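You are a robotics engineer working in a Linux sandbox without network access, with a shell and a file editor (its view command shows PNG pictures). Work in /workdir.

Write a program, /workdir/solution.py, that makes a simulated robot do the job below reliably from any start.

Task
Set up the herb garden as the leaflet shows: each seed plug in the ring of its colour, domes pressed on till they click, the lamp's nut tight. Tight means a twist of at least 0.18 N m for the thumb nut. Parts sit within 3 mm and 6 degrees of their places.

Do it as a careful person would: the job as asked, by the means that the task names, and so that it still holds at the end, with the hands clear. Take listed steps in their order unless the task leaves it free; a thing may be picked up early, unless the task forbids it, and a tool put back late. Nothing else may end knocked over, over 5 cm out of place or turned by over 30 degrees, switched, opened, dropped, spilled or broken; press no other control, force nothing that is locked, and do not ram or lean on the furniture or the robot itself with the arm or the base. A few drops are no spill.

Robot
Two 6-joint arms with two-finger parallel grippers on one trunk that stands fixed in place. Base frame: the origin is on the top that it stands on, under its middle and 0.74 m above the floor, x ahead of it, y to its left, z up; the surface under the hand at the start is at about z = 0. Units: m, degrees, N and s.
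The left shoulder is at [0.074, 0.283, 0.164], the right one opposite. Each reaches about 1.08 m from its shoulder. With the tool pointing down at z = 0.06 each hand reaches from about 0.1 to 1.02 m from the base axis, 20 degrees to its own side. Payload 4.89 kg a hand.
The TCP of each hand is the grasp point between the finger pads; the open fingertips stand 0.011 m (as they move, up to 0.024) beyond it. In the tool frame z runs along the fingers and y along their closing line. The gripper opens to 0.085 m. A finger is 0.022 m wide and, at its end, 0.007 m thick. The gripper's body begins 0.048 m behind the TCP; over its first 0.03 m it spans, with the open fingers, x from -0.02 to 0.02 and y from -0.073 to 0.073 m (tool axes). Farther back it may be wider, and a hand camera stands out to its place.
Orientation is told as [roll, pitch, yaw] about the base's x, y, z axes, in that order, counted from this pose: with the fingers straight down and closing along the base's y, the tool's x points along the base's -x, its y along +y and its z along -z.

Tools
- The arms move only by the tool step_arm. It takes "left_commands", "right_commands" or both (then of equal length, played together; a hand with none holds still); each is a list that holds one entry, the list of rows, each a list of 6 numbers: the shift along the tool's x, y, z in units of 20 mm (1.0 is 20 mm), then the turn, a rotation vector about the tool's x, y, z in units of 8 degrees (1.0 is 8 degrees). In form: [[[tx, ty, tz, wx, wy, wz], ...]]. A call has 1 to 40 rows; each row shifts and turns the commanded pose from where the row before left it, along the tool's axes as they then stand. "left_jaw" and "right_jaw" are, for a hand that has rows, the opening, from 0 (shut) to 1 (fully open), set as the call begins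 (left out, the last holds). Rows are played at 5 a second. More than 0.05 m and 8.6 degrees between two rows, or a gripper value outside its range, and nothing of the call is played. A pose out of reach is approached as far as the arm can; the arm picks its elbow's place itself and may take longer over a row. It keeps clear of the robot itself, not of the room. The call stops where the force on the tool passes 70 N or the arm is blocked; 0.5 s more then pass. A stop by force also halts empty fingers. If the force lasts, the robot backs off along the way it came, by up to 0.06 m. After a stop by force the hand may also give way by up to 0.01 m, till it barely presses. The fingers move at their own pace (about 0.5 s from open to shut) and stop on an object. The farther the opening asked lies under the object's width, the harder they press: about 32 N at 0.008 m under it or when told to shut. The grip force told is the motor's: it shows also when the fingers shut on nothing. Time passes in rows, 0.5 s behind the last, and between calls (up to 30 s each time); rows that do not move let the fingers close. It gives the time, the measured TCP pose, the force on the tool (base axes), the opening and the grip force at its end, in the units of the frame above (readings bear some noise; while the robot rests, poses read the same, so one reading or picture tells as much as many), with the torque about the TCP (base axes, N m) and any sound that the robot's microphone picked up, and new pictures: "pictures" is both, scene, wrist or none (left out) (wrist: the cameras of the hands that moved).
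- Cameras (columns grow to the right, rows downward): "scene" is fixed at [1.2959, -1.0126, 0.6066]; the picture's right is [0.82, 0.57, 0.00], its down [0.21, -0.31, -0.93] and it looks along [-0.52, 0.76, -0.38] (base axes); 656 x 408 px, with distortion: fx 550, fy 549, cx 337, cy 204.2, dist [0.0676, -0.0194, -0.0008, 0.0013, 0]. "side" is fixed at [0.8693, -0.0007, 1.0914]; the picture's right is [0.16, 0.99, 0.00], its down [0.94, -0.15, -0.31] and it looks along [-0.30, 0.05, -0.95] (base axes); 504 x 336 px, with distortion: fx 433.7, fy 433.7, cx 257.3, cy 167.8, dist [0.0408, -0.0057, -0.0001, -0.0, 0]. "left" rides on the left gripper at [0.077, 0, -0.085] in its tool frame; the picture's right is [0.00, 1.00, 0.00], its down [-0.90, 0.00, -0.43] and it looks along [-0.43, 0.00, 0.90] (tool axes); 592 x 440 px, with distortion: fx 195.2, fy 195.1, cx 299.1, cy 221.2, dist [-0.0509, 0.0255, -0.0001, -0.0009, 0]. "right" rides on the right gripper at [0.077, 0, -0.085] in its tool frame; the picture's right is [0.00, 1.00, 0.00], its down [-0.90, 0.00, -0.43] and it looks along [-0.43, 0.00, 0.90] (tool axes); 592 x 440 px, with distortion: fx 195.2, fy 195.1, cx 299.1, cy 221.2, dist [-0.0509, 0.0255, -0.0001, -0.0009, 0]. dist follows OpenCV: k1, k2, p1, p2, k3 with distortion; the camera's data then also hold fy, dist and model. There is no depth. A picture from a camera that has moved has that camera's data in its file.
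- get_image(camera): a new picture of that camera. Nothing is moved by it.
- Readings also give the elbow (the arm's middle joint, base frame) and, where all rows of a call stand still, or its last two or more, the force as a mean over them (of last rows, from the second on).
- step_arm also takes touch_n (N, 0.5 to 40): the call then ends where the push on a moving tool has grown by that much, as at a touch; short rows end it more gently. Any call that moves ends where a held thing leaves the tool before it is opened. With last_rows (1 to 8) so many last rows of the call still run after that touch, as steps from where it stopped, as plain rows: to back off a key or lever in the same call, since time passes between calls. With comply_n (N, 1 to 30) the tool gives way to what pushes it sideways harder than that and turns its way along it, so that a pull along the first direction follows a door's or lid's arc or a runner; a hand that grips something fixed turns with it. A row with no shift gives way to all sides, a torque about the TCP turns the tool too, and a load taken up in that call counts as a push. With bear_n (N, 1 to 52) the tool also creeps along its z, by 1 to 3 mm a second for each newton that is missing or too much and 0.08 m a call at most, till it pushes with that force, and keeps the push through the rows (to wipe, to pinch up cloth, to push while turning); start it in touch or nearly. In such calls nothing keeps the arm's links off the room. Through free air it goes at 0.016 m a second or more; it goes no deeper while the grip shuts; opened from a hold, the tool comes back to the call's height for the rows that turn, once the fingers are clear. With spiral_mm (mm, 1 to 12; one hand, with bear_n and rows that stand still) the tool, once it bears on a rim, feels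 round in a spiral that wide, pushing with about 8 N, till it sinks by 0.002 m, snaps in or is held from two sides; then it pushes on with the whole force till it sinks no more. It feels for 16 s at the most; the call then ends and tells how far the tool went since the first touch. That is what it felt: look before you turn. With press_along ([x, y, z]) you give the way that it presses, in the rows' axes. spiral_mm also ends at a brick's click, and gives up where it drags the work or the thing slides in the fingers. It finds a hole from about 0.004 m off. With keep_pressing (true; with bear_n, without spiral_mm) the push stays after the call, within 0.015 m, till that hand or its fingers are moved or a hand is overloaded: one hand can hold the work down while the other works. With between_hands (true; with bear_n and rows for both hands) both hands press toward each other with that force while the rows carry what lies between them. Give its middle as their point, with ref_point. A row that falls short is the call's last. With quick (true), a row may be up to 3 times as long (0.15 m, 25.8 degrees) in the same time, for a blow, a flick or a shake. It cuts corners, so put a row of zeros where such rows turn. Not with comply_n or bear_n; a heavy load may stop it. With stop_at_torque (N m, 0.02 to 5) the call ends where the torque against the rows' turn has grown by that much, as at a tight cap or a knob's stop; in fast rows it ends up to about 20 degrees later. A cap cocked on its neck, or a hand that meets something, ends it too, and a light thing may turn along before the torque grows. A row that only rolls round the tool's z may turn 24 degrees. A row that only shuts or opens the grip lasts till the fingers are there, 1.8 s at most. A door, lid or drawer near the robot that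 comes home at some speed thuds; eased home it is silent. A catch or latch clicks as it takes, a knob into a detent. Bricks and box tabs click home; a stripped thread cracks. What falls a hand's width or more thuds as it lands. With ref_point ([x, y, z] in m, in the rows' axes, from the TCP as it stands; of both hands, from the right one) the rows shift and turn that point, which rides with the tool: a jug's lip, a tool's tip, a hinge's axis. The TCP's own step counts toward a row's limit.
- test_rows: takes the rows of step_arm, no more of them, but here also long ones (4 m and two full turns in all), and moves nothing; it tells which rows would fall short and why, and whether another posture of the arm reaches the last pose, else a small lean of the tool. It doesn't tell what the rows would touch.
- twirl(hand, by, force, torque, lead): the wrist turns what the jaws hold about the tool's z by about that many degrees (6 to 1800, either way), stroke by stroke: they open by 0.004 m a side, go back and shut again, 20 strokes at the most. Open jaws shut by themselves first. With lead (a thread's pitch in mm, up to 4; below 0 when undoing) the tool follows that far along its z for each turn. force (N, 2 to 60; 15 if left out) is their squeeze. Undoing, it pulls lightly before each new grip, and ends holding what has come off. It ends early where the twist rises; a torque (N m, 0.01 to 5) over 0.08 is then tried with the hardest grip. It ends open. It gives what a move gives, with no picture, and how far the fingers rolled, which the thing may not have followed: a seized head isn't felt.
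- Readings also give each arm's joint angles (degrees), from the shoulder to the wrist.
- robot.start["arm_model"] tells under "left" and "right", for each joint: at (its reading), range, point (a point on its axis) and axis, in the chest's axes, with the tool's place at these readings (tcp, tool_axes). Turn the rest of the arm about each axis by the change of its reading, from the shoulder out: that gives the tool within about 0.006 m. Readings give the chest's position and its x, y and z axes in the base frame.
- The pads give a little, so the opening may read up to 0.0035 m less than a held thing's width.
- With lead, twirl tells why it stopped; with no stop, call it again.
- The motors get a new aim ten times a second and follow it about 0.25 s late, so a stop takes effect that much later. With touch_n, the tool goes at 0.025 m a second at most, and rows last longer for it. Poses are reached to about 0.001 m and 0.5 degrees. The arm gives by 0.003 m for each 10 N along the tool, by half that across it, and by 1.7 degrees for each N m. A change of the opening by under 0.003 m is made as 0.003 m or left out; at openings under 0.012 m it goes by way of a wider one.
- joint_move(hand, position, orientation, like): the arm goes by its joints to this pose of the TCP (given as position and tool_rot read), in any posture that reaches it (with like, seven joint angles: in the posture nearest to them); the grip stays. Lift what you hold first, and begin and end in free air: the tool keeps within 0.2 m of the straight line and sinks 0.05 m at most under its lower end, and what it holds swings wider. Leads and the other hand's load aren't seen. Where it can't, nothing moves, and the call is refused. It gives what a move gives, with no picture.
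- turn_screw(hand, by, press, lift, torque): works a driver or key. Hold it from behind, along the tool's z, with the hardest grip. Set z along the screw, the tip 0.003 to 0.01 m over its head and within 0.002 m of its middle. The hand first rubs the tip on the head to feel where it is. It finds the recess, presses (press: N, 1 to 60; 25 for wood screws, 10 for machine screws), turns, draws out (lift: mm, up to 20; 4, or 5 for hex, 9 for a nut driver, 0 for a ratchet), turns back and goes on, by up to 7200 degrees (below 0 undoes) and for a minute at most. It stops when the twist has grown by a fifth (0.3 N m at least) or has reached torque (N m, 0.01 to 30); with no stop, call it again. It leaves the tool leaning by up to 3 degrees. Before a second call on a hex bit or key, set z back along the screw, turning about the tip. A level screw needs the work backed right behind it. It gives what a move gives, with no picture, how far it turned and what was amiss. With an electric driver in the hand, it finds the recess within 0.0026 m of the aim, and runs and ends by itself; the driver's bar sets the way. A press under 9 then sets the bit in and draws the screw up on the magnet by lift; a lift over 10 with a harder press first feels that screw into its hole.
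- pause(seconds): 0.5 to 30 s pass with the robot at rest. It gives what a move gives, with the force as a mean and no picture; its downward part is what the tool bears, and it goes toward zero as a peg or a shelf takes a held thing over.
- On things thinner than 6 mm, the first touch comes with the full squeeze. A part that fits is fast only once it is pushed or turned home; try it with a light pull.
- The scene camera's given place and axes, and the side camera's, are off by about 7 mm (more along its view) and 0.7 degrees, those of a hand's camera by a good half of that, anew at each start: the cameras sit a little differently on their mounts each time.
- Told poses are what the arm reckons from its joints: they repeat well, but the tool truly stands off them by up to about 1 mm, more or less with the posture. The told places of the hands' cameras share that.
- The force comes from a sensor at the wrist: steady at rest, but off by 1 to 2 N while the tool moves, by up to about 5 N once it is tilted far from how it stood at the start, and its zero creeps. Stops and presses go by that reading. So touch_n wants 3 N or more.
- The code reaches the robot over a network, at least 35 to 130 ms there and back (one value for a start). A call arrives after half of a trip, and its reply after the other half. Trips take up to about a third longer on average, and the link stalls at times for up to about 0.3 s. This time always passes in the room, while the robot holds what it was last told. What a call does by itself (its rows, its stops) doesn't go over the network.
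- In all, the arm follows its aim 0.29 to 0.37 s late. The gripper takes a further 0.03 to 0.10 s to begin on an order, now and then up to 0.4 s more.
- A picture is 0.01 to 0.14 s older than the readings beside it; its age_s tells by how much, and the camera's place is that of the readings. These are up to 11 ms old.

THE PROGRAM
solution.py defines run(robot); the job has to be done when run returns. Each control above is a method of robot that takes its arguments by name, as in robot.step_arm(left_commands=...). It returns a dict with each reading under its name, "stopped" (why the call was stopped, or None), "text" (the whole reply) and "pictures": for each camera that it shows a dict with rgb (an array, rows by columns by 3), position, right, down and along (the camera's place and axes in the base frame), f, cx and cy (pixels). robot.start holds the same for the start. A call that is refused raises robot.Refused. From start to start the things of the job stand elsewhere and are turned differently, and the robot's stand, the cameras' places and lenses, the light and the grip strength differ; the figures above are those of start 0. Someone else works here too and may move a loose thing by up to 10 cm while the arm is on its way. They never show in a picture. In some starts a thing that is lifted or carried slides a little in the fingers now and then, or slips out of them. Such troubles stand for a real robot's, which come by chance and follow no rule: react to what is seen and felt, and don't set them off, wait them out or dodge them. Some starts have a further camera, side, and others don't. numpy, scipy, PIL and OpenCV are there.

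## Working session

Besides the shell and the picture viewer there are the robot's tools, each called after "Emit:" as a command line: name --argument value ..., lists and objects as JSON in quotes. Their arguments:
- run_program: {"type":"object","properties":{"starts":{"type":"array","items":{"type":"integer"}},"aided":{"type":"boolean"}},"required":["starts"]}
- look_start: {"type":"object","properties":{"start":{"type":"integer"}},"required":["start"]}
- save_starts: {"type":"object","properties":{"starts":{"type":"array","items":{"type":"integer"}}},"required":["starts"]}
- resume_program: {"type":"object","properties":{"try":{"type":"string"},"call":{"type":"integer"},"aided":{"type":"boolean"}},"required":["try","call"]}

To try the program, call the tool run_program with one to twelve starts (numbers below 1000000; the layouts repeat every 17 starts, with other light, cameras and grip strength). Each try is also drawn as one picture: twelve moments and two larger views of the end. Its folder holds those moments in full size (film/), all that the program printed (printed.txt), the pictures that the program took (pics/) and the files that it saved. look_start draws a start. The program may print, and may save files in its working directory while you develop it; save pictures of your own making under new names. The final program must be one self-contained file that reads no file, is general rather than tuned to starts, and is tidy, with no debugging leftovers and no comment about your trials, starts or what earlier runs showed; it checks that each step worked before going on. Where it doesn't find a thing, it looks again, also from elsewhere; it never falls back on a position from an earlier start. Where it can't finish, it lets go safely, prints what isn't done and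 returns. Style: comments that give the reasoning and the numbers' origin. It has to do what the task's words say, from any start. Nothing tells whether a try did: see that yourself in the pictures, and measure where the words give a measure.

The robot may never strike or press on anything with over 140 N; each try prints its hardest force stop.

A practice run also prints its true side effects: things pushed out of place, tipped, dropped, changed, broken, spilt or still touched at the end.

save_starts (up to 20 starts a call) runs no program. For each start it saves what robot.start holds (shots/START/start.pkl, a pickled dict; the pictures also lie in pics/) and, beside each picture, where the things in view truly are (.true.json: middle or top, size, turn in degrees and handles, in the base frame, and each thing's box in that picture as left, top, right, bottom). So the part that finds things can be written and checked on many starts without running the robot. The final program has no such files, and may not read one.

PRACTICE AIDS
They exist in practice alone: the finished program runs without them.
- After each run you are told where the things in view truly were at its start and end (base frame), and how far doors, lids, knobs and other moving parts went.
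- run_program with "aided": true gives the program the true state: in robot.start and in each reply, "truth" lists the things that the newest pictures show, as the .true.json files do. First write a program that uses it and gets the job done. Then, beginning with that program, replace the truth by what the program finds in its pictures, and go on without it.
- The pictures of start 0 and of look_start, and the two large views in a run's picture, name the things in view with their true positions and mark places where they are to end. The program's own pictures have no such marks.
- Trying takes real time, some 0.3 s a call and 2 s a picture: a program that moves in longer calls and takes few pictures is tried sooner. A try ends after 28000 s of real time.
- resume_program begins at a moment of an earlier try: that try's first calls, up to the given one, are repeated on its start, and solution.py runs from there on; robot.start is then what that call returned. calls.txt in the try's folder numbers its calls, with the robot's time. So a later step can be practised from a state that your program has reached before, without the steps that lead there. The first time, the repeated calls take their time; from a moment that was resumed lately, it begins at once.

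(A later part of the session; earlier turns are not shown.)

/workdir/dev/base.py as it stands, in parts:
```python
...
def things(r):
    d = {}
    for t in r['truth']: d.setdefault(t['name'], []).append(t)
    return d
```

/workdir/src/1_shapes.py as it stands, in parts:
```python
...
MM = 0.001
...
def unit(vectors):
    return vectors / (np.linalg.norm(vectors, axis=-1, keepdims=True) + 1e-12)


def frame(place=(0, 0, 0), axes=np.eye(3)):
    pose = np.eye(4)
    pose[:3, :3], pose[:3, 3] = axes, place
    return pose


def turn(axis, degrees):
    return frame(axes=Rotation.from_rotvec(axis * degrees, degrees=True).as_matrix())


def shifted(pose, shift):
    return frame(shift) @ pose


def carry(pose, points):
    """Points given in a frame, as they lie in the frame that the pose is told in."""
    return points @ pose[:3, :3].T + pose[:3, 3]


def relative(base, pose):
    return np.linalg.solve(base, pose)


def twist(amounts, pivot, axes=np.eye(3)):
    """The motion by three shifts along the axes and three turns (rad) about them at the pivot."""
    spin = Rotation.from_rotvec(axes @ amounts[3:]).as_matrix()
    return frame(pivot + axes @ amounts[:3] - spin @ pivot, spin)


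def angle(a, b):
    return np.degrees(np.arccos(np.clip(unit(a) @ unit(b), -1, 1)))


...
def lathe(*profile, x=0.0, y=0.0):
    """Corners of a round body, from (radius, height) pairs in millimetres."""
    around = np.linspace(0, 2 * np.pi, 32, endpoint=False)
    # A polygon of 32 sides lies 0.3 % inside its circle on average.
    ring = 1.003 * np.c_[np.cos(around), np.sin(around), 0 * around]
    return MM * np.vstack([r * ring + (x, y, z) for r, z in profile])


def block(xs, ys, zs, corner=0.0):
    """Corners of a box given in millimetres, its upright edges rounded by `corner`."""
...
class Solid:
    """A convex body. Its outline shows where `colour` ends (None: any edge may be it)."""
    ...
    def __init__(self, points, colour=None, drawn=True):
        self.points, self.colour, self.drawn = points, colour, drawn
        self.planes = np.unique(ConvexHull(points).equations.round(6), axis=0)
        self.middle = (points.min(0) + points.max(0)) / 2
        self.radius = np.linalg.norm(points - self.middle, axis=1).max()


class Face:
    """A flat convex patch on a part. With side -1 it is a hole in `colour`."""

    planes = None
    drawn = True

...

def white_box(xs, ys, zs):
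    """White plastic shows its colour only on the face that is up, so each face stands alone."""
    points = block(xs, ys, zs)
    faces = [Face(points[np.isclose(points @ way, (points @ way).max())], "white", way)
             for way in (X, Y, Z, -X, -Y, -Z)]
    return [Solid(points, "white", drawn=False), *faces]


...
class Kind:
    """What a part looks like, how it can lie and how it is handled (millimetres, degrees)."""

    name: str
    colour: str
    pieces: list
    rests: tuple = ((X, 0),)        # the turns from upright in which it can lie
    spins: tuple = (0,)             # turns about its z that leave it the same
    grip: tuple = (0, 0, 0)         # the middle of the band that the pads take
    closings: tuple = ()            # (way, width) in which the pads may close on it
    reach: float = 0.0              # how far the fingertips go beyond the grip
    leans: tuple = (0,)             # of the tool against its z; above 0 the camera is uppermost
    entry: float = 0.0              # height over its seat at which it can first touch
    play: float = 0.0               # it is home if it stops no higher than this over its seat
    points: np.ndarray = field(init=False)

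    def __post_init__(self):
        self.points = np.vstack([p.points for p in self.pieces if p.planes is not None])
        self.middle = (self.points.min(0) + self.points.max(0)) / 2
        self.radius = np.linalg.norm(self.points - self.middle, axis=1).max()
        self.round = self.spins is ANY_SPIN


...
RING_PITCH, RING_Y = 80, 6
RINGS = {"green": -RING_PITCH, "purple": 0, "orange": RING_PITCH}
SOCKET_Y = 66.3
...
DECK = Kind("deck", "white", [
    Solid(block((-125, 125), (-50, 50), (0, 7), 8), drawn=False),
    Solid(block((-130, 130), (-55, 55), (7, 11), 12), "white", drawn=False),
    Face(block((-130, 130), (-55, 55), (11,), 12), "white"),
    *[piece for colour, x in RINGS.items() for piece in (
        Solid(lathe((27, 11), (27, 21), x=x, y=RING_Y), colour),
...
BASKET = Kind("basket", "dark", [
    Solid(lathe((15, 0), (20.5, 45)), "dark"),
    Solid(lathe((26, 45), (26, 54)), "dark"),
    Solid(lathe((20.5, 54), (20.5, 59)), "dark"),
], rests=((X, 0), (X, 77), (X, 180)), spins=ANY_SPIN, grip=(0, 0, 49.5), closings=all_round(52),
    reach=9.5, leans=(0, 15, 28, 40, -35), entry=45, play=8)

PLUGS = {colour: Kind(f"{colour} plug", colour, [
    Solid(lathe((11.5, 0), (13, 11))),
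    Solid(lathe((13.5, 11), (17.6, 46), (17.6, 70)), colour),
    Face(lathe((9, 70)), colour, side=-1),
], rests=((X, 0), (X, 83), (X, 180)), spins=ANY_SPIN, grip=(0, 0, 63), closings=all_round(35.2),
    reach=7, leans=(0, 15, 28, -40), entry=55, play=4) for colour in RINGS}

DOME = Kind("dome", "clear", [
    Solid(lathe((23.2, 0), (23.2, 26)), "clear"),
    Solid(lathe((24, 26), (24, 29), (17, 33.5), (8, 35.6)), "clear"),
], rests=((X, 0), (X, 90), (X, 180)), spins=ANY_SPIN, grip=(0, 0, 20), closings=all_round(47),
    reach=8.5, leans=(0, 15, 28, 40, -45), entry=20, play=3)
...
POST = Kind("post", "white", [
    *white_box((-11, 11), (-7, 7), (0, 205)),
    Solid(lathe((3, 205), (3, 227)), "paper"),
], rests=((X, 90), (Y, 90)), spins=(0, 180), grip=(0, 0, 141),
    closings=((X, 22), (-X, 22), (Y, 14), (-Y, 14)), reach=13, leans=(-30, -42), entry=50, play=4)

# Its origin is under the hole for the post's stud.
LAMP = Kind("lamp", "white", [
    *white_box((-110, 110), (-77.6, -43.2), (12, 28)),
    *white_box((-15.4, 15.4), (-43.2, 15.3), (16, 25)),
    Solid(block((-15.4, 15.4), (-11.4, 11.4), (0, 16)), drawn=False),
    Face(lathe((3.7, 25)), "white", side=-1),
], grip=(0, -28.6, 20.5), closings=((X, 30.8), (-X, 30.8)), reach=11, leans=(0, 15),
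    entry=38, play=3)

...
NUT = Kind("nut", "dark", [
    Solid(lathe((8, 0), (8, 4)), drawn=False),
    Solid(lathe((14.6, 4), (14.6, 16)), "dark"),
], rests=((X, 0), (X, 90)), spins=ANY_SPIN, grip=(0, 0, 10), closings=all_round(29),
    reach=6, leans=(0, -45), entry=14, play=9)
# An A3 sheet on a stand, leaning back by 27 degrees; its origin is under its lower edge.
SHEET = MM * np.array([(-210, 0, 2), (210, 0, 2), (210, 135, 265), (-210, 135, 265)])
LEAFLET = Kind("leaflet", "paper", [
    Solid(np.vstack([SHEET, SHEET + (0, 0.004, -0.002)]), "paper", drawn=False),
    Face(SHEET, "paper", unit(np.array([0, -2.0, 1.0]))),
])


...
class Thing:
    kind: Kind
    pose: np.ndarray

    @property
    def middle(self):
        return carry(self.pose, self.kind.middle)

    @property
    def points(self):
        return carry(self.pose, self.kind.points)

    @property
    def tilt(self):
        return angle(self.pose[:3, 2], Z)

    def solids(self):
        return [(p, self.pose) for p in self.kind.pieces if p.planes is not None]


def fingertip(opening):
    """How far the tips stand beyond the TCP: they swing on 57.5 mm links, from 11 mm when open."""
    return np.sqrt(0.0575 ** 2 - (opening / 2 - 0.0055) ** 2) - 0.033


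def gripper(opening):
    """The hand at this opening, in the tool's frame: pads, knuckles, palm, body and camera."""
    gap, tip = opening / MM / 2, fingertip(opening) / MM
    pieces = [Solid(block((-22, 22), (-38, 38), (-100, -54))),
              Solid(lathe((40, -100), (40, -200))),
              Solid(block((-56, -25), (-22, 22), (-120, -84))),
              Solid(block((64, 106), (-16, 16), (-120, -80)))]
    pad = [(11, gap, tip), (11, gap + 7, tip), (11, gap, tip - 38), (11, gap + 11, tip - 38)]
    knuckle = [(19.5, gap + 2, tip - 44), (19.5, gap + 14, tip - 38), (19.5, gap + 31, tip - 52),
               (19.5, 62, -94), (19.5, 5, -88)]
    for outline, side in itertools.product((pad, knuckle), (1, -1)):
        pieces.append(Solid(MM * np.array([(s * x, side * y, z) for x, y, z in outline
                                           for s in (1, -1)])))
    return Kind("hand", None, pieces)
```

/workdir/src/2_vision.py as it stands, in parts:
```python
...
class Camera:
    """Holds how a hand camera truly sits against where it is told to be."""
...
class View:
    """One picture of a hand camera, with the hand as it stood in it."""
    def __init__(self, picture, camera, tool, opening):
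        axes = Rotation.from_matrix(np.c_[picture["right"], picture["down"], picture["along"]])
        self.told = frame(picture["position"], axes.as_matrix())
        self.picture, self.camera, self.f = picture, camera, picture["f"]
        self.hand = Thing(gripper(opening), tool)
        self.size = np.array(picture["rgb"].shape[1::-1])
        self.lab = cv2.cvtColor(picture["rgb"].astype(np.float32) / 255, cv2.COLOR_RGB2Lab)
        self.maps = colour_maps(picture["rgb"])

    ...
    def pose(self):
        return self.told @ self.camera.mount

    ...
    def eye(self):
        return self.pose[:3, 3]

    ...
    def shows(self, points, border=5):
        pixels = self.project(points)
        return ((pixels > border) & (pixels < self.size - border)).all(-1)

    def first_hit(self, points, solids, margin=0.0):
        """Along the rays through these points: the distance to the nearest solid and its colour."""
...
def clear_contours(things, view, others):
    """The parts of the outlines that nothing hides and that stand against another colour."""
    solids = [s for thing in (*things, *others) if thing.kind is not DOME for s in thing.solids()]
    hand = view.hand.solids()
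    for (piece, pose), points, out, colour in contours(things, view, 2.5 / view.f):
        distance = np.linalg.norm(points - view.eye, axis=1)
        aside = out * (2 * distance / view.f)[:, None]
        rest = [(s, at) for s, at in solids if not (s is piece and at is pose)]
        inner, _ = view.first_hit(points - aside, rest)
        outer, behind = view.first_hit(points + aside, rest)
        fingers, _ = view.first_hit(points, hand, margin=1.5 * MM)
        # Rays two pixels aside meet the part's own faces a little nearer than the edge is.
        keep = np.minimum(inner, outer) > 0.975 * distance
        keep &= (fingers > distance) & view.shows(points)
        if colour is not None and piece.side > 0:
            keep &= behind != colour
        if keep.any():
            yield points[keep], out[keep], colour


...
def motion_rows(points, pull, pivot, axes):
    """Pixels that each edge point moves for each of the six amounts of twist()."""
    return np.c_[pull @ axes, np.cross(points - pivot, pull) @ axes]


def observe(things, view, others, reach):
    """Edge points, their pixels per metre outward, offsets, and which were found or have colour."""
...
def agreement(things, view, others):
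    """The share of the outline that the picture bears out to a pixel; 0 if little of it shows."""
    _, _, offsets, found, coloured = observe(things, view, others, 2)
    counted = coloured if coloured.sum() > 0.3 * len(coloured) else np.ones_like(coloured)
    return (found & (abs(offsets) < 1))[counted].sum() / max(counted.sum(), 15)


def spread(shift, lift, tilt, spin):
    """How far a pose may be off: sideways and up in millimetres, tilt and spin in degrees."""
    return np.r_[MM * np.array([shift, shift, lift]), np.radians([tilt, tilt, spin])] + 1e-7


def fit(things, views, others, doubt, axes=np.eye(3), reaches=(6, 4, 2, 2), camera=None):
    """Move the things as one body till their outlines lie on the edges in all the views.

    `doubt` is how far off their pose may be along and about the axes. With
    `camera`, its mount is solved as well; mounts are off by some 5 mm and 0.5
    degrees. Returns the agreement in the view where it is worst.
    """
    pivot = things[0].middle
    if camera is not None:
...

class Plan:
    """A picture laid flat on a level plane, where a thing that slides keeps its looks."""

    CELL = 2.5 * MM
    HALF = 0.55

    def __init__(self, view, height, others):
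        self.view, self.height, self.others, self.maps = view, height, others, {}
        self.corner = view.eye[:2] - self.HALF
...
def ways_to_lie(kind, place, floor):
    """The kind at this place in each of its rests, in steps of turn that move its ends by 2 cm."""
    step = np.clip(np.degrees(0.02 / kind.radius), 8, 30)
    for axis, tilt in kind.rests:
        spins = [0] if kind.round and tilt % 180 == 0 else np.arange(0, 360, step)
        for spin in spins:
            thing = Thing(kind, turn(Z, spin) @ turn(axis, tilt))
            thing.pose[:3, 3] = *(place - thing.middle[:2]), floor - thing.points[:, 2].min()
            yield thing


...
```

View /workdir/tmp/a.png

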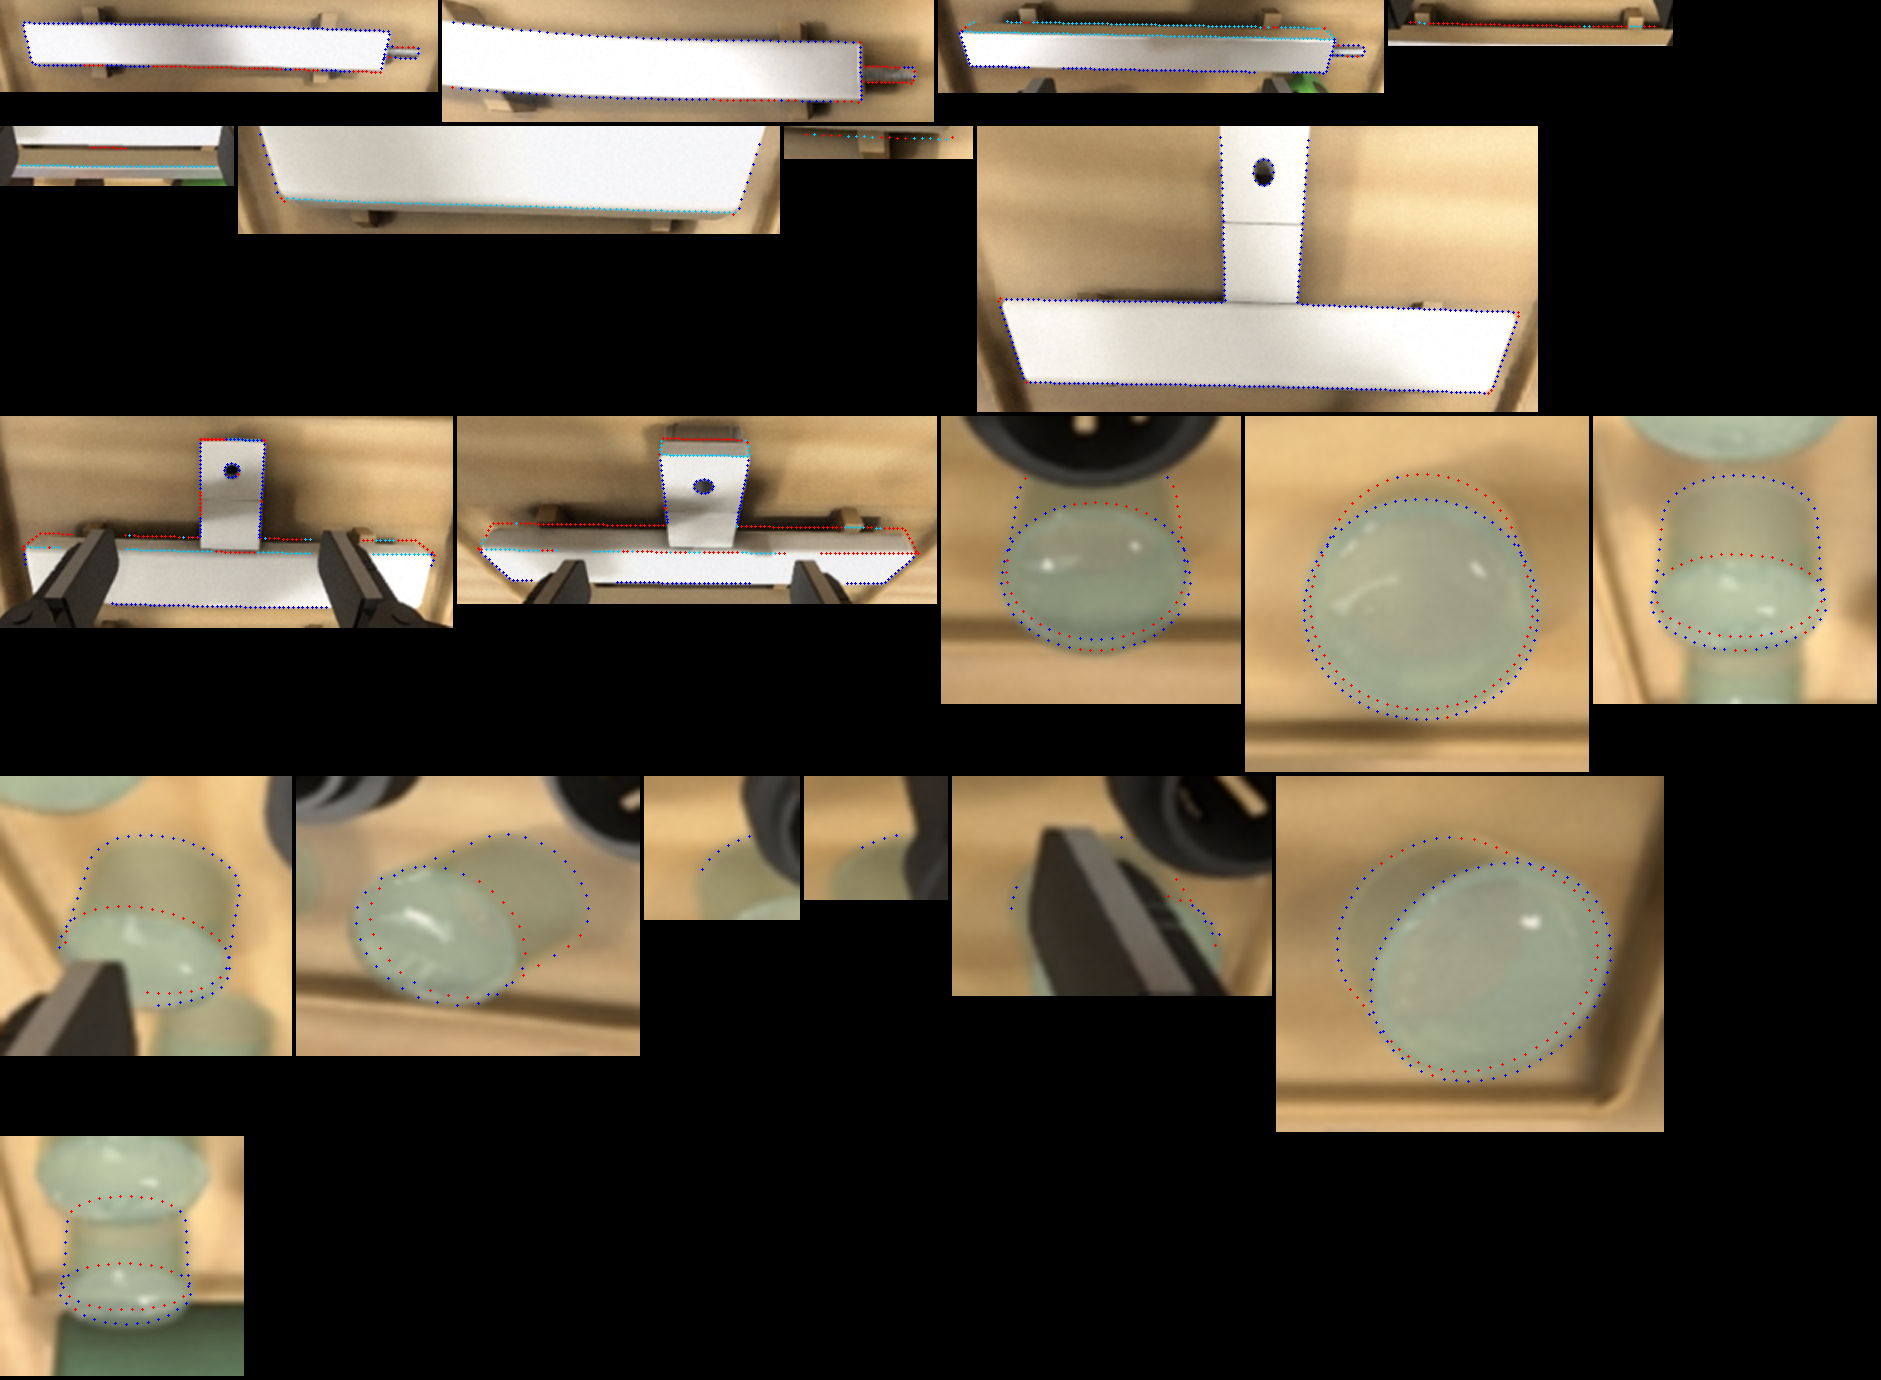

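```bash
cd /workdir && python3 - <<'E'
p='src/1_shapes.py'; s=open(p).read()
s=s.replace("Solid(lathe((23.2, 0), (23.2, 26)), \"clear\"),\n    Solid(lathe((24, 26), (24, 29), (17, 33.5), (8, 35.6)), \"clear\"),","Solid(lathe((23, 0), (23.8, 29), (17, 33.5), (8, 35.6)), \"clear\"),")
s=s.replace('''def white_box(xs, ys, zs):
    """White plastic shows its colour only on the face that is up, so each face stands alone."""
    points = block(xs, ys, zs)
    faces = [Face(points[np.isclose(points @ way, (points @ way).max())], "white", way)
             for way in (X, Y, Z, -X, -Y, -Z)]''','''def white_box(xs, ys, zs, ways=(Z,)):
    """White plastic shows its colour only on the face that is up, so each face stands alone."""
    points = block(xs, ys, zs)
    faces = [Face(points[np.isclose(points @ way, (points @ way).max())], "white", way)
             for way in ways]''')
s=s.replace("*white_box((-11, 11), (-7, 7), (0, 205)),","*white_box((-10.8, 10.8), (-6.9, 6.9), (0, 205), (X, Y, Z, -X, -Y, -Z)),")
s=s.replace("Solid(lathe((3, 205), (3, 227)), \"paper\"),","Solid(lathe((2.7, 205), (2.7, 227)), \"paper\"),")
s=s.replace("*white_box((-110, 110), (-77.6, -43.2), (12, 28)),","*white_box((-109.5, 109.5), (-77.6, -43.2), (12, 28)),")
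s=s.replace('''    points: np.ndarray = field(init=False)
''','''    wobble: float = 0.3             # how far it can lean in its seat
    squeeze: float = 85.0           # the jaws are told to close so far under its width
    points: np.ndarray = field(init=False)
''')
s=s.replace("reach=7, leans=(0, 15, 28, -40), entry=55, play=4) for colour in RINGS}","reach=7, leans=(0, 15, 28, -40), entry=55, play=4, squeeze=5) for colour in RINGS}")
s=s.replace("PLUGS = {colour","# Plants are spoilt by a hard grip: 5 mm under the width gives 18 N instead of 32.\nPLUGS = {colour")
s=s.replace("""    closings=((X, 22), (-X, 22), (Y, 14), (-Y, 14)), reach=13, leans=(-30, -42), entry=50, play=4)""","""    closings=((X, 22), (-X, 22), (Y, 14), (-Y, 14)), reach=13, leans=(-30, -42),
    entry=50, play=4, wobble=1)""")
s=s.replace("    entry=38, play=3)","    entry=38, play=3, wobble=4)")
s=s.replace("# Its origin is under the hole for the post's stud.","# Its origin is under the hole for the post's stud. It droops till the nut is tight.")
s=s.replace('''SHEET = MM * np.array([(-210, 0, 2), (210, 0, 2), (210, 135, 265), (-210, 135, 265)])''','''SHEET = MM * np.array([(x, 135 * up, 2 + 263 * up) for x in np.linspace(-210, 210, 22)
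                       for up in np.linspace(0, 1, 12)])''')
s=s.replace('''    Face(SHEET, "paper", unit(np.array([0, -2.0, 1.0]))),
])
''','''    Face(SHEET[[0, 11, -12, -1]], "paper", unit(np.array([0, -2.0, 1.0]))),
])

# The leaflet's steps: the part's name and kind, what takes it, and its seat in that one's frame.
STEPS = [
    ("deck", DECK, "tank", (0, 0, 68)),
    *[(f"{colour} basket", BASKET, "deck", (x, RING_Y, -24)) for colour, x in RINGS.items()],
    *[(f"{colour} plug", PLUGS[colour], f"{colour} basket", (0, 0, 4)) for colour in RINGS],
    *[(f"{colour} dome", DOME, f"{colour} basket", (0, 0, 54)) for colour in RINGS],
    ("post", POST, "tank", (0, SOCKET_Y, 25)),
    ("lamp", LAMP, "post", (0, 0, 189)),
    ("thumb nut", NUT, "lamp", (0, 0, 24.5)),
]

# How many there are of each kind. Large things come first, so that once found
# they can be left out of the search for small ones of like colour.
KIT = {DECK: 1, LAMP: 1, POST: 1, BASKET: 3, **dict.fromkeys(PLUGS.values(), 1), NUT: 1, DOME: 3}
''')
s=s.replace('''    @property
    def tilt(self):''','''    @property
    def foot(self):
        return self.points[:, 2].min()

    @property
    def top(self):
        return self.points[:, 2].max()

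    @property
    def tilt(self):''')
s=s.replace('''def fingertip(opening):''','''def gap(first, second, far=0.03):
    """How far apart two things are at least, up to `far`; below 0 they may overlap."""
    if np.linalg.norm(first.middle - second.middle) > first.kind.radius + second.kind.radius + far:
        return far
    there, back = relative(first.pose, second.pose), relative(second.pose, first.pose)
    for (a, _), (b, _) in itertools.product(first.solids(), second.solids()):
        if np.linalg.norm(a.middle - carry(there, b.middle)) < a.radius + b.radius + far:
            far = min(far, max(a.outside(carry(there, b.points)), b.outside(carry(back, a.points))))
    return far


def fingertip(opening):''')
s=s.replace('''        self.radius = np.linalg.norm(points - self.middle, axis=1).max()


class Face''','''        self.radius = np.linalg.norm(points - self.middle, axis=1).max()

    def outside(self, points):
        """How far all these points lie beyond one of its faces."""
        return ((points @ self.planes[:, :3].T).min(0) + self.planes[:, 3]).max()


class Face''')
s=s.replace('''def gripper(opening):
    """The hand at this opening, in the tool's frame: pads, knuckles, palm, body and camera."""
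    gap, tip = opening / MM / 2, fingertip(opening) / MM
''','''def hand(tool, opening):
    return Thing(gripper(round(opening / MM)), tool)


@functools.cache
def gripper(millimetres):
    """The hand at this opening, in the tool's frame: palm, body, camera, pads and knuckles."""
    half, tip = millimetres / 2, fingertip(millimetres * MM) / MM
''')
s=s.replace('''    pad = [(11, gap, tip), (11, gap + 7, tip), (11, gap, tip - 38), (11, gap + 11, tip - 38)]
    knuckle = [(19.5, gap + 2, tip - 44), (19.5, gap + 14, tip - 38), (19.5, gap + 31, tip - 52),''','''    pad = [(11, half, tip), (11, half + 7, tip), (11, half, tip - 38), (11, half + 11, tip - 38)]
    knuckle = [(19.5, half + 2, tip - 44), (19.5, half + 14, tip - 38), (19.5, half + 31, tip - 52),''')
s=s.replace('''def twist(amounts, pivot, axes=np.eye(3)):
    """The motion by three shifts along the axes and three turns (rad) about them at the pivot."""
    spin = Rotation.from_rotvec(axes @ amounts[3:]).as_matrix()
''','''def turn_of(pose):
    """The pose's turn as a rotation vector in degrees."""
    return Rotation.from_matrix(pose[:3, :3]).as_rotvec(degrees=True)


def twist(amounts, pivot, axes=np.eye(3)):
    """The motion by three shifts along the axes and three turns (rad) about them at the pivot."""
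    spin = cv2.Rodrigues(axes @ amounts[3:])[0]
''')
s=s.replace('''    return frame(axes=Rotation.from_rotvec(axis * degrees, degrees=True).as_matrix())''','''    return frame(axes=cv2.Rodrigues(axis * np.radians(degrees))[0])''')
open(p,'w').write(s)

p='src/2_vision.py'; s=open(p).read()
s=s.replace("self.hand = Thing(gripper(opening), tool)","self.hand = hand(tool, opening)")
s=s.replace("    hand = view.hand.solids()\n","").replace("view.first_hit(points, hand, margin=1.5 * MM)","view.first_hit(points, view.hand.solids(), margin=1.5 * MM)")
old=s[s.index("def fit(things"):s.index("class Plan:")]
new='''def fit(things, views, others, doubt, reaches=(6, 4, 2, 2), about=None, camera=None):
    """Move the things as one body till their outlines lie on the edges in all the views.

    `doubt` is how far off their pose may be, along and about the axes of the
    frame `about` (the base's axes at their middle if left out). With `camera`,
    its mount is solved as well. Returns the agreement in the view where it is worst.
    """
    about = frame(things[0].middle) if about is None else about
    pivot, axes = about[:3, 3], about[:3, :3]
    # Mounts are off by some 5 mm and 0.5 degrees. Blur and bevels make a thing
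    # look up to a pixel fatter or thinner, which must not be taken for nearer or farther.
    mount = spread(0, 0, 0, 0) if camera is None else spread(6, 6, 0.6, 0.6)
    doubt = np.r_[doubt, mount, np.full(len(views), 0.6)]
    total = np.zeros(len(doubt))
    for reach in reaches:
        rows, offsets = [], []
        for view, fatter in zip(views, np.eye(len(views))):
            points, pull, offset, found, _ = observe(things, view, others, reach)
            rows.append(np.c_[motion_rows(points, pull, pivot, axes),
                              -motion_rows(points, pull, view.eye, view.pose[:3, :3]),
                              np.tile(fatter, (len(points), 1))][found] * doubt)
            offsets.append(offset[found])
        rows, offsets, step = np.vstack(rows), np.concatenate(offsets), np.zeros(len(doubt))
        # Neighbouring points err alike, so each counts as good to a pixel only.
        for scale in (reach, reach / 2, reach / 4, reach / 5):
            weighted = rows.T / (1 + ((offsets - rows @ step) / scale) ** 2)
            step = np.linalg.solve(weighted @ rows + np.eye(len(doubt)), weighted @ offsets - total)
        total[:12] += step[:12]
        motion = twist((step * doubt)[:6], pivot, axes)
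        pivot = carry(motion, pivot)
        for thing in things:
            thing.pose = motion @ thing.pose
        if camera is not None:
            camera.mount = camera.mount @ twist((step * doubt)[6:12], np.zeros(3))
    return min(agreement(things, view, others) for view in views)


def in_plain_sight(thing, view, others):
    """Whether the view shows enough of the thing, from steeply enough, to judge it by."""
    points = thing.points
    solids = [s for other in (view.hand, *others) if other.kind is not DOME for s in other.solids()]
    free = view.first_hit(points, solids)[0] > np.linalg.norm(points - view.eye, axis=1) - 3 * MM
    inside = view.shows(points)
    return inside.mean() > 0.8 and (inside & free).mean() > 0.55 and angle(
        view.eye - thing.middle, Z) < 52


'''
s=s.replace(old,new)
s=s.replace("floor - thing.points[:, 2].min()","floor - thing.foot")
open(p,'w').write(s)
E
cat > src/3_arm.py <<'E'


# -------------------------------------------------------------------- arms

class Mishap(Exception):
    """Something did not go as it should; the step may be tried again."""


DOWN = frame(axes=np.diag([-1.0, 1.0, -1.0]))   # the tool at orientation [0, 0, 0]
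JOINTS = [0, 1, 3, 4, 5, 6]                     # the third of the seven told angles is no joint
LINK_RADIUS = 0.056                             # of the upper arm, the thickest link
CAMERA_OFFSET = 0.077                           # along the tool's x


def pointing_down(place, yaw=0.0):
    return frame(place) @ turn(Z, yaw) @ DOWN


def line(start, goal, roll=0.0, pace=0.028):
    """Poses for rows along a straight line, eased at both ends.

    `roll` is the part of the turn that the last joint makes, which decides the
    way round. Easing peaks at 1.5 times the mean, and a row may hold 0.05 m and 8.6 degrees.
    """
    rest = turn_of(relative(start, goal @ turn(Z, -roll)))
    shift = goal[:3, 3] - start[:3, 3]
    count = int(max(np.linalg.norm(shift) / pace, np.linalg.norm(rest + roll * Z) / 5.4)) + 2
    evenly = np.arange(1, count + 1) / count
    return [shifted(start @ turn(rest, share) @ turn(Z, share * roll), share * shift)
            for share in evenly ** 2 * (3 - 2 * evenly)]


class Arm:
    """One arm: its readings, its kinematics, what it holds, and its plain moves."""

    def __init__(self, robot, side):
        start, model = robot.start, robot.start["arm_model"][side]
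        chest = frame(start["chest position"], np.transpose(start["chest axes"]))
        self.robot, self.side, self.camera = robot, side, Camera()
        self.zero, self.limits = np.array(model["at"])[JOINTS], np.array(model["range"])[JOINTS]
        self.pivots = carry(chest, np.array(model["point"])[JOINTS])
        self.axes = np.array(model["axis"])[JOINTS] @ chest[:3, :3].T
        self.home = chest @ frame(model["tcp"], np.transpose(model["tool_axes"]))
        self.roll_sign = np.sign(self.axes[5] @ self.home[:3, 2])
        # Out of the other hand's way: on its own side, over the height of the finished garden.
        self.parking = pointing_down((0.45, np.sign(self.pivots[0, 1]) * 0.5, 0.33))
        self.load = None        # the thing in the fingers,
        self.grasp = None       # its pose in the tool's frame,
        self.held_at = None     # and the opening at which they took it
        self.clicked = False
        self.read(start)

    def read(self, reply):
        roll_pitch_yaw = Rotation.from_euler("xyz", reply[f"{self.side}_tool_rot"], degrees=True)
        self.tool = frame(reply[f"{self.side}_position"], roll_pitch_yaw.as_matrix()) @ DOWN
        self.opening = reply[f"{self.side}_width"]
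        self.moment = np.array(reply[f"{self.side}_moment"])
        self.stopped = reply.get("stopped")
        self.clicked |= any(line.startswith("heard") and ("snap" in line or "click" in line)
                            for line in reply.get("text", "").splitlines())
        if self.load:
            self.load.pose = self.tool @ self.grasp

    def forward(self, joints):
        """The tool's pose at these joint angles, and each joint's pivot and axis."""
        motion, pivots, axes = np.eye(4), [], []
        for pivot, axis, change in zip(self.pivots, self.axes, np.radians(joints - self.zero)):
            pivots.append(carry(motion, pivot))
            axes.append(motion[:3, :3] @ axis)
            motion = motion @ twist(np.r_[0, 0, 0, axis * change], pivot)
        return motion @ self.home, np.array(pivots), np.array(axes)

    def solve(self, tool):
        """The joint angles for this pose in the arm's usual posture, or None if it has none."""
        joints, change = self.zero.copy(), relative(self.home, tool)
        joints[5] += self.roll_sign * np.degrees(np.arctan2(change[1, 0] - change[0, 1],
                                                            change[0, 0] + change[1, 1]))
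        for _ in range(20):
            reached, pivots, axes = self.forward(joints)
            error = np.r_[tool[:3, 3] - reached[:3, 3], np.radians(turn_of(tool @ reached.T
                                                                           * frame()[3:, 3:]))]
            if abs(error).max() < 1e-4:
                joints[5] = (joints[5] + 180) % 360 - 180
                inside = (joints > self.limits[:, 0] + 3) & (joints < self.limits[:, 1] - 3)
                return joints if inside.all() else None
            rates = np.c_[np.cross(axes, reached[:3, 3] - pivots), axes].T
            step = np.linalg.solve(rates.T @ rates + 1e-4 * np.eye(6), rates.T @ error)
            joints += np.degrees(step / max(1, abs(step).max() / 0.5))
        return None

    def skeleton(self, joints):
        """Points along the middle of the links, from the shoulder to the gripper's body."""
        tool, pivots, axes = self.forward(joints)
        elbow = pivots[2] + axes[1] * ((pivots[1] - pivots[2]) @ axes[1])
        corners = [pivots[1], elbow, *pivots[2:], carry(tool, -0.15 * Z)]
        return np.vstack([np.linspace(a, b, 2 + int(np.linalg.norm(b - a) / 0.02))
                          for a, b in itertools.pairwise(corners)])

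    def play(self, poses, opening=None, **options):
        """One call of step_arm through these poses. Raises if the load is gone afterwards."""
        steps = [relative(a, b) for a, b in itertools.pairwise([self.tool, *poses])]
        rows = [np.r_[step[:3, 3] / 0.02, turn_of(step) / 8].tolist() for step in steps]
        options[f"{self.side}_commands"] = [rows]
        if opening is not None:
            options[f"{self.side}_jaw"] = float(np.clip(opening / 0.085, 0, 1))
        self.read(self.robot.step_arm(**options))
        if self.load and self.opening < self.held_at - self.load.kind.slip * MM:
            raise Mishap(f"the {self.load.kind.name} slipped out of the fingers")

    def wait(self, rows=2, **options):
        self.play([self.tool] * rows, **options)

    def follow(self, poses, opening=None):
        """Go through these poses in free air."""
        for first in range(0, len(poses), 40):
            self.play(poses[first:first + 40], opening)
            if self.stopped and "left the tool" in self.stopped:
                # Only a jolt, since play() found the load still there: go on from here.
                rest = poses[first:]
                distances = [np.linalg.norm(relative(self.tool, pose) - np.eye(4)) for pose in rest]
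                nearest = int(np.argmin(distances))
                return self.follow(line(self.tool, rest[nearest]) + rest[nearest + 1:], opening)
            if self.stopped:
                raise Mishap(f"the {self.side} arm was stopped: {self.stopped}")

    def settle(self, goal):
        """Go a short way to this pose, again if need be, till the arm is within 0.2 mm of it."""
        for _ in range(3):
            off = relative(self.tool, goal)
            if np.linalg.norm(off[:3, 3]) < 0.2 * MM and np.linalg.norm(turn_of(off)) < 0.1:
                return
            self.follow(line(self.tool, goal, pace=0.012) + [goal])

    def rise(self, height):
        self.follow(line(self.tool, shifted(self.tool, height * Z), pace=0.02))

    def lower(self, depth):
        """Go straight down till something is touched; rows of 2.5 mm end it gently."""
        count = min(40, int(depth / 0.0025) + 1)
        self.play([shifted(self.tool, -Z * depth * (row + 1) / count) for row in range(count)],
                  touch_n=4)

    def press(self, force):
        self.wait(3, bear_n=force, press_along=(-Z @ self.tool[:3, :3]).tolist())

    def let_go(self, opening):
        self.load = None
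        self.wait(3, opening=opening)

    def look(self):
        picture = self.robot.get_image(camera=self.side)["pictures"][self.side]
        return View(picture, self.camera, self.tool, self.opening)
E
grep -n "heard" runs/003_start0/printed.txt | head; grep -n "width\| w " runs/003_start0/printed.txt | awk '{print $(NF-3),$(NF-2),$(NF-1),$NF}' | sort | uniq -c | sort -rn | head -30; head -c 1500 runs/008_start0/printed.txt
```

```text
176:     ['heard: snap']
197:     ['heard: snap']
     28 g 0.1 stop None
     18 g 0.0 stop None
     11 g 31.7 stop None
     11 as the tool got
      5 g 31.6 stop None
      4 g 31.9 stop None
      4 g 18.2 stop None
      3 g 26.0 stop None
      3 g 18.9 stop None
      2 g 31.8 stop None
      2 g 18.5 stop None
      2 g 18.4 stop None
      2 g 0.2 stop None
      1 now the measured one
      1 g 32.3 stop None
      1 g 32.2 stop None
      1 g 32.0 stop None
      1 g 31.5 stop None
      1 g 31.4 stop None
      1 g 31.3 stop None
      1 g 31.2 stop None
      1 g 30.9 stop None
      1 g 3.6 stop None
      1 g 28.9 stop None
      1 g 28.8 stop None
      1 g 28.6 stop None
      1 g 28.5 stop None
      1 g 28.3 stop None
      1 g 28.1 stop None
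      1 g 26.1 stop None
  t=369.6 left p [0.5079, -0.0197, 0.2843] rot [0.0, -0.2, -83.3] F [0.4, 0.1, -0.5] M [-0.03, 0.06, 0.01] w 0.0288 g 31.9 
  t=370.9 left p [0.5091, -0.0221, 0.2835] rot [0.1, 0.3, -83.3] F [0.4, 0.3, -0.7] M [-0.06, 0.06, 0.01] w 0.0288 g 32.1 
  t=374.6 left p [0.5092, -0.0222, 0.2723] rot [0.1, 0.3, -83.3] F [0.2, -0.2, 0.7] M [0.03, 0.01, 0.02] w 0.0288 g 32.0 stopped in row 14 (left hand): the force on the tool changed by as much as was asked; the 
      truth lamp post [0.509, -0.021, 0.139] 7.0 1 [0.025, 0.252]
      truth thumb nut [0.509, -0.022, 0.252] 5.0 1 [0.244, 0.26]
  t=376.3 left p [0.5093, -0.0223, 0.2722] rot [0.2, 0.3, -83.3] F [0.0, -0.2, 4.5] M [0.07, 0.05, 0.02] w 0.0288 g 32.2 
      truth lamp post [0.509, -0.021, 0.139] 7.0 1 [0.025, 0.252]
      truth thumb nut [0.509, -0.022, 0.252] 5.0 1 [0.244, 0.26]
  t=405.6 left p [0.5098, -0.0219, 0.2713] rot [-0.6, -0.4, -82.8] F [0.5, 0.0, -0.9] M [0.0, 0.07, 0.02] w 0.0439 g 0.0 
['fingers rolled: 360.0', 'strokes: 4']
      truth herb tank [0.515, -0.074, 0.038] 7.0 0 [0.0, 0.075]
      truth lamp post [0.509, -0.021, 0.139] 7.0 1 [0.025, 0.252]
      truth grow lamp [0.513, -0.053, 0.226] 7.0 4 [0.209, 0.243]
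      truth thumb nut [0.509, -0.022, 0.251] 7.0 1 [0.243, 0.259]
  t=471.0 left p [0.51, -0.0183, 0.2696] rot [-0.4, -0.7, 177.3] F [0.1, 0.4, 0.0] M [-0.08, 0.02, 0.03] w 0.0439 g 0.1 
['fingers rolled: 1000.0', 'strokes: 7']
      truth herb tank [0.515, -0.074, 0.038] 7.0 0 [0.0, 0.075]
      t
```

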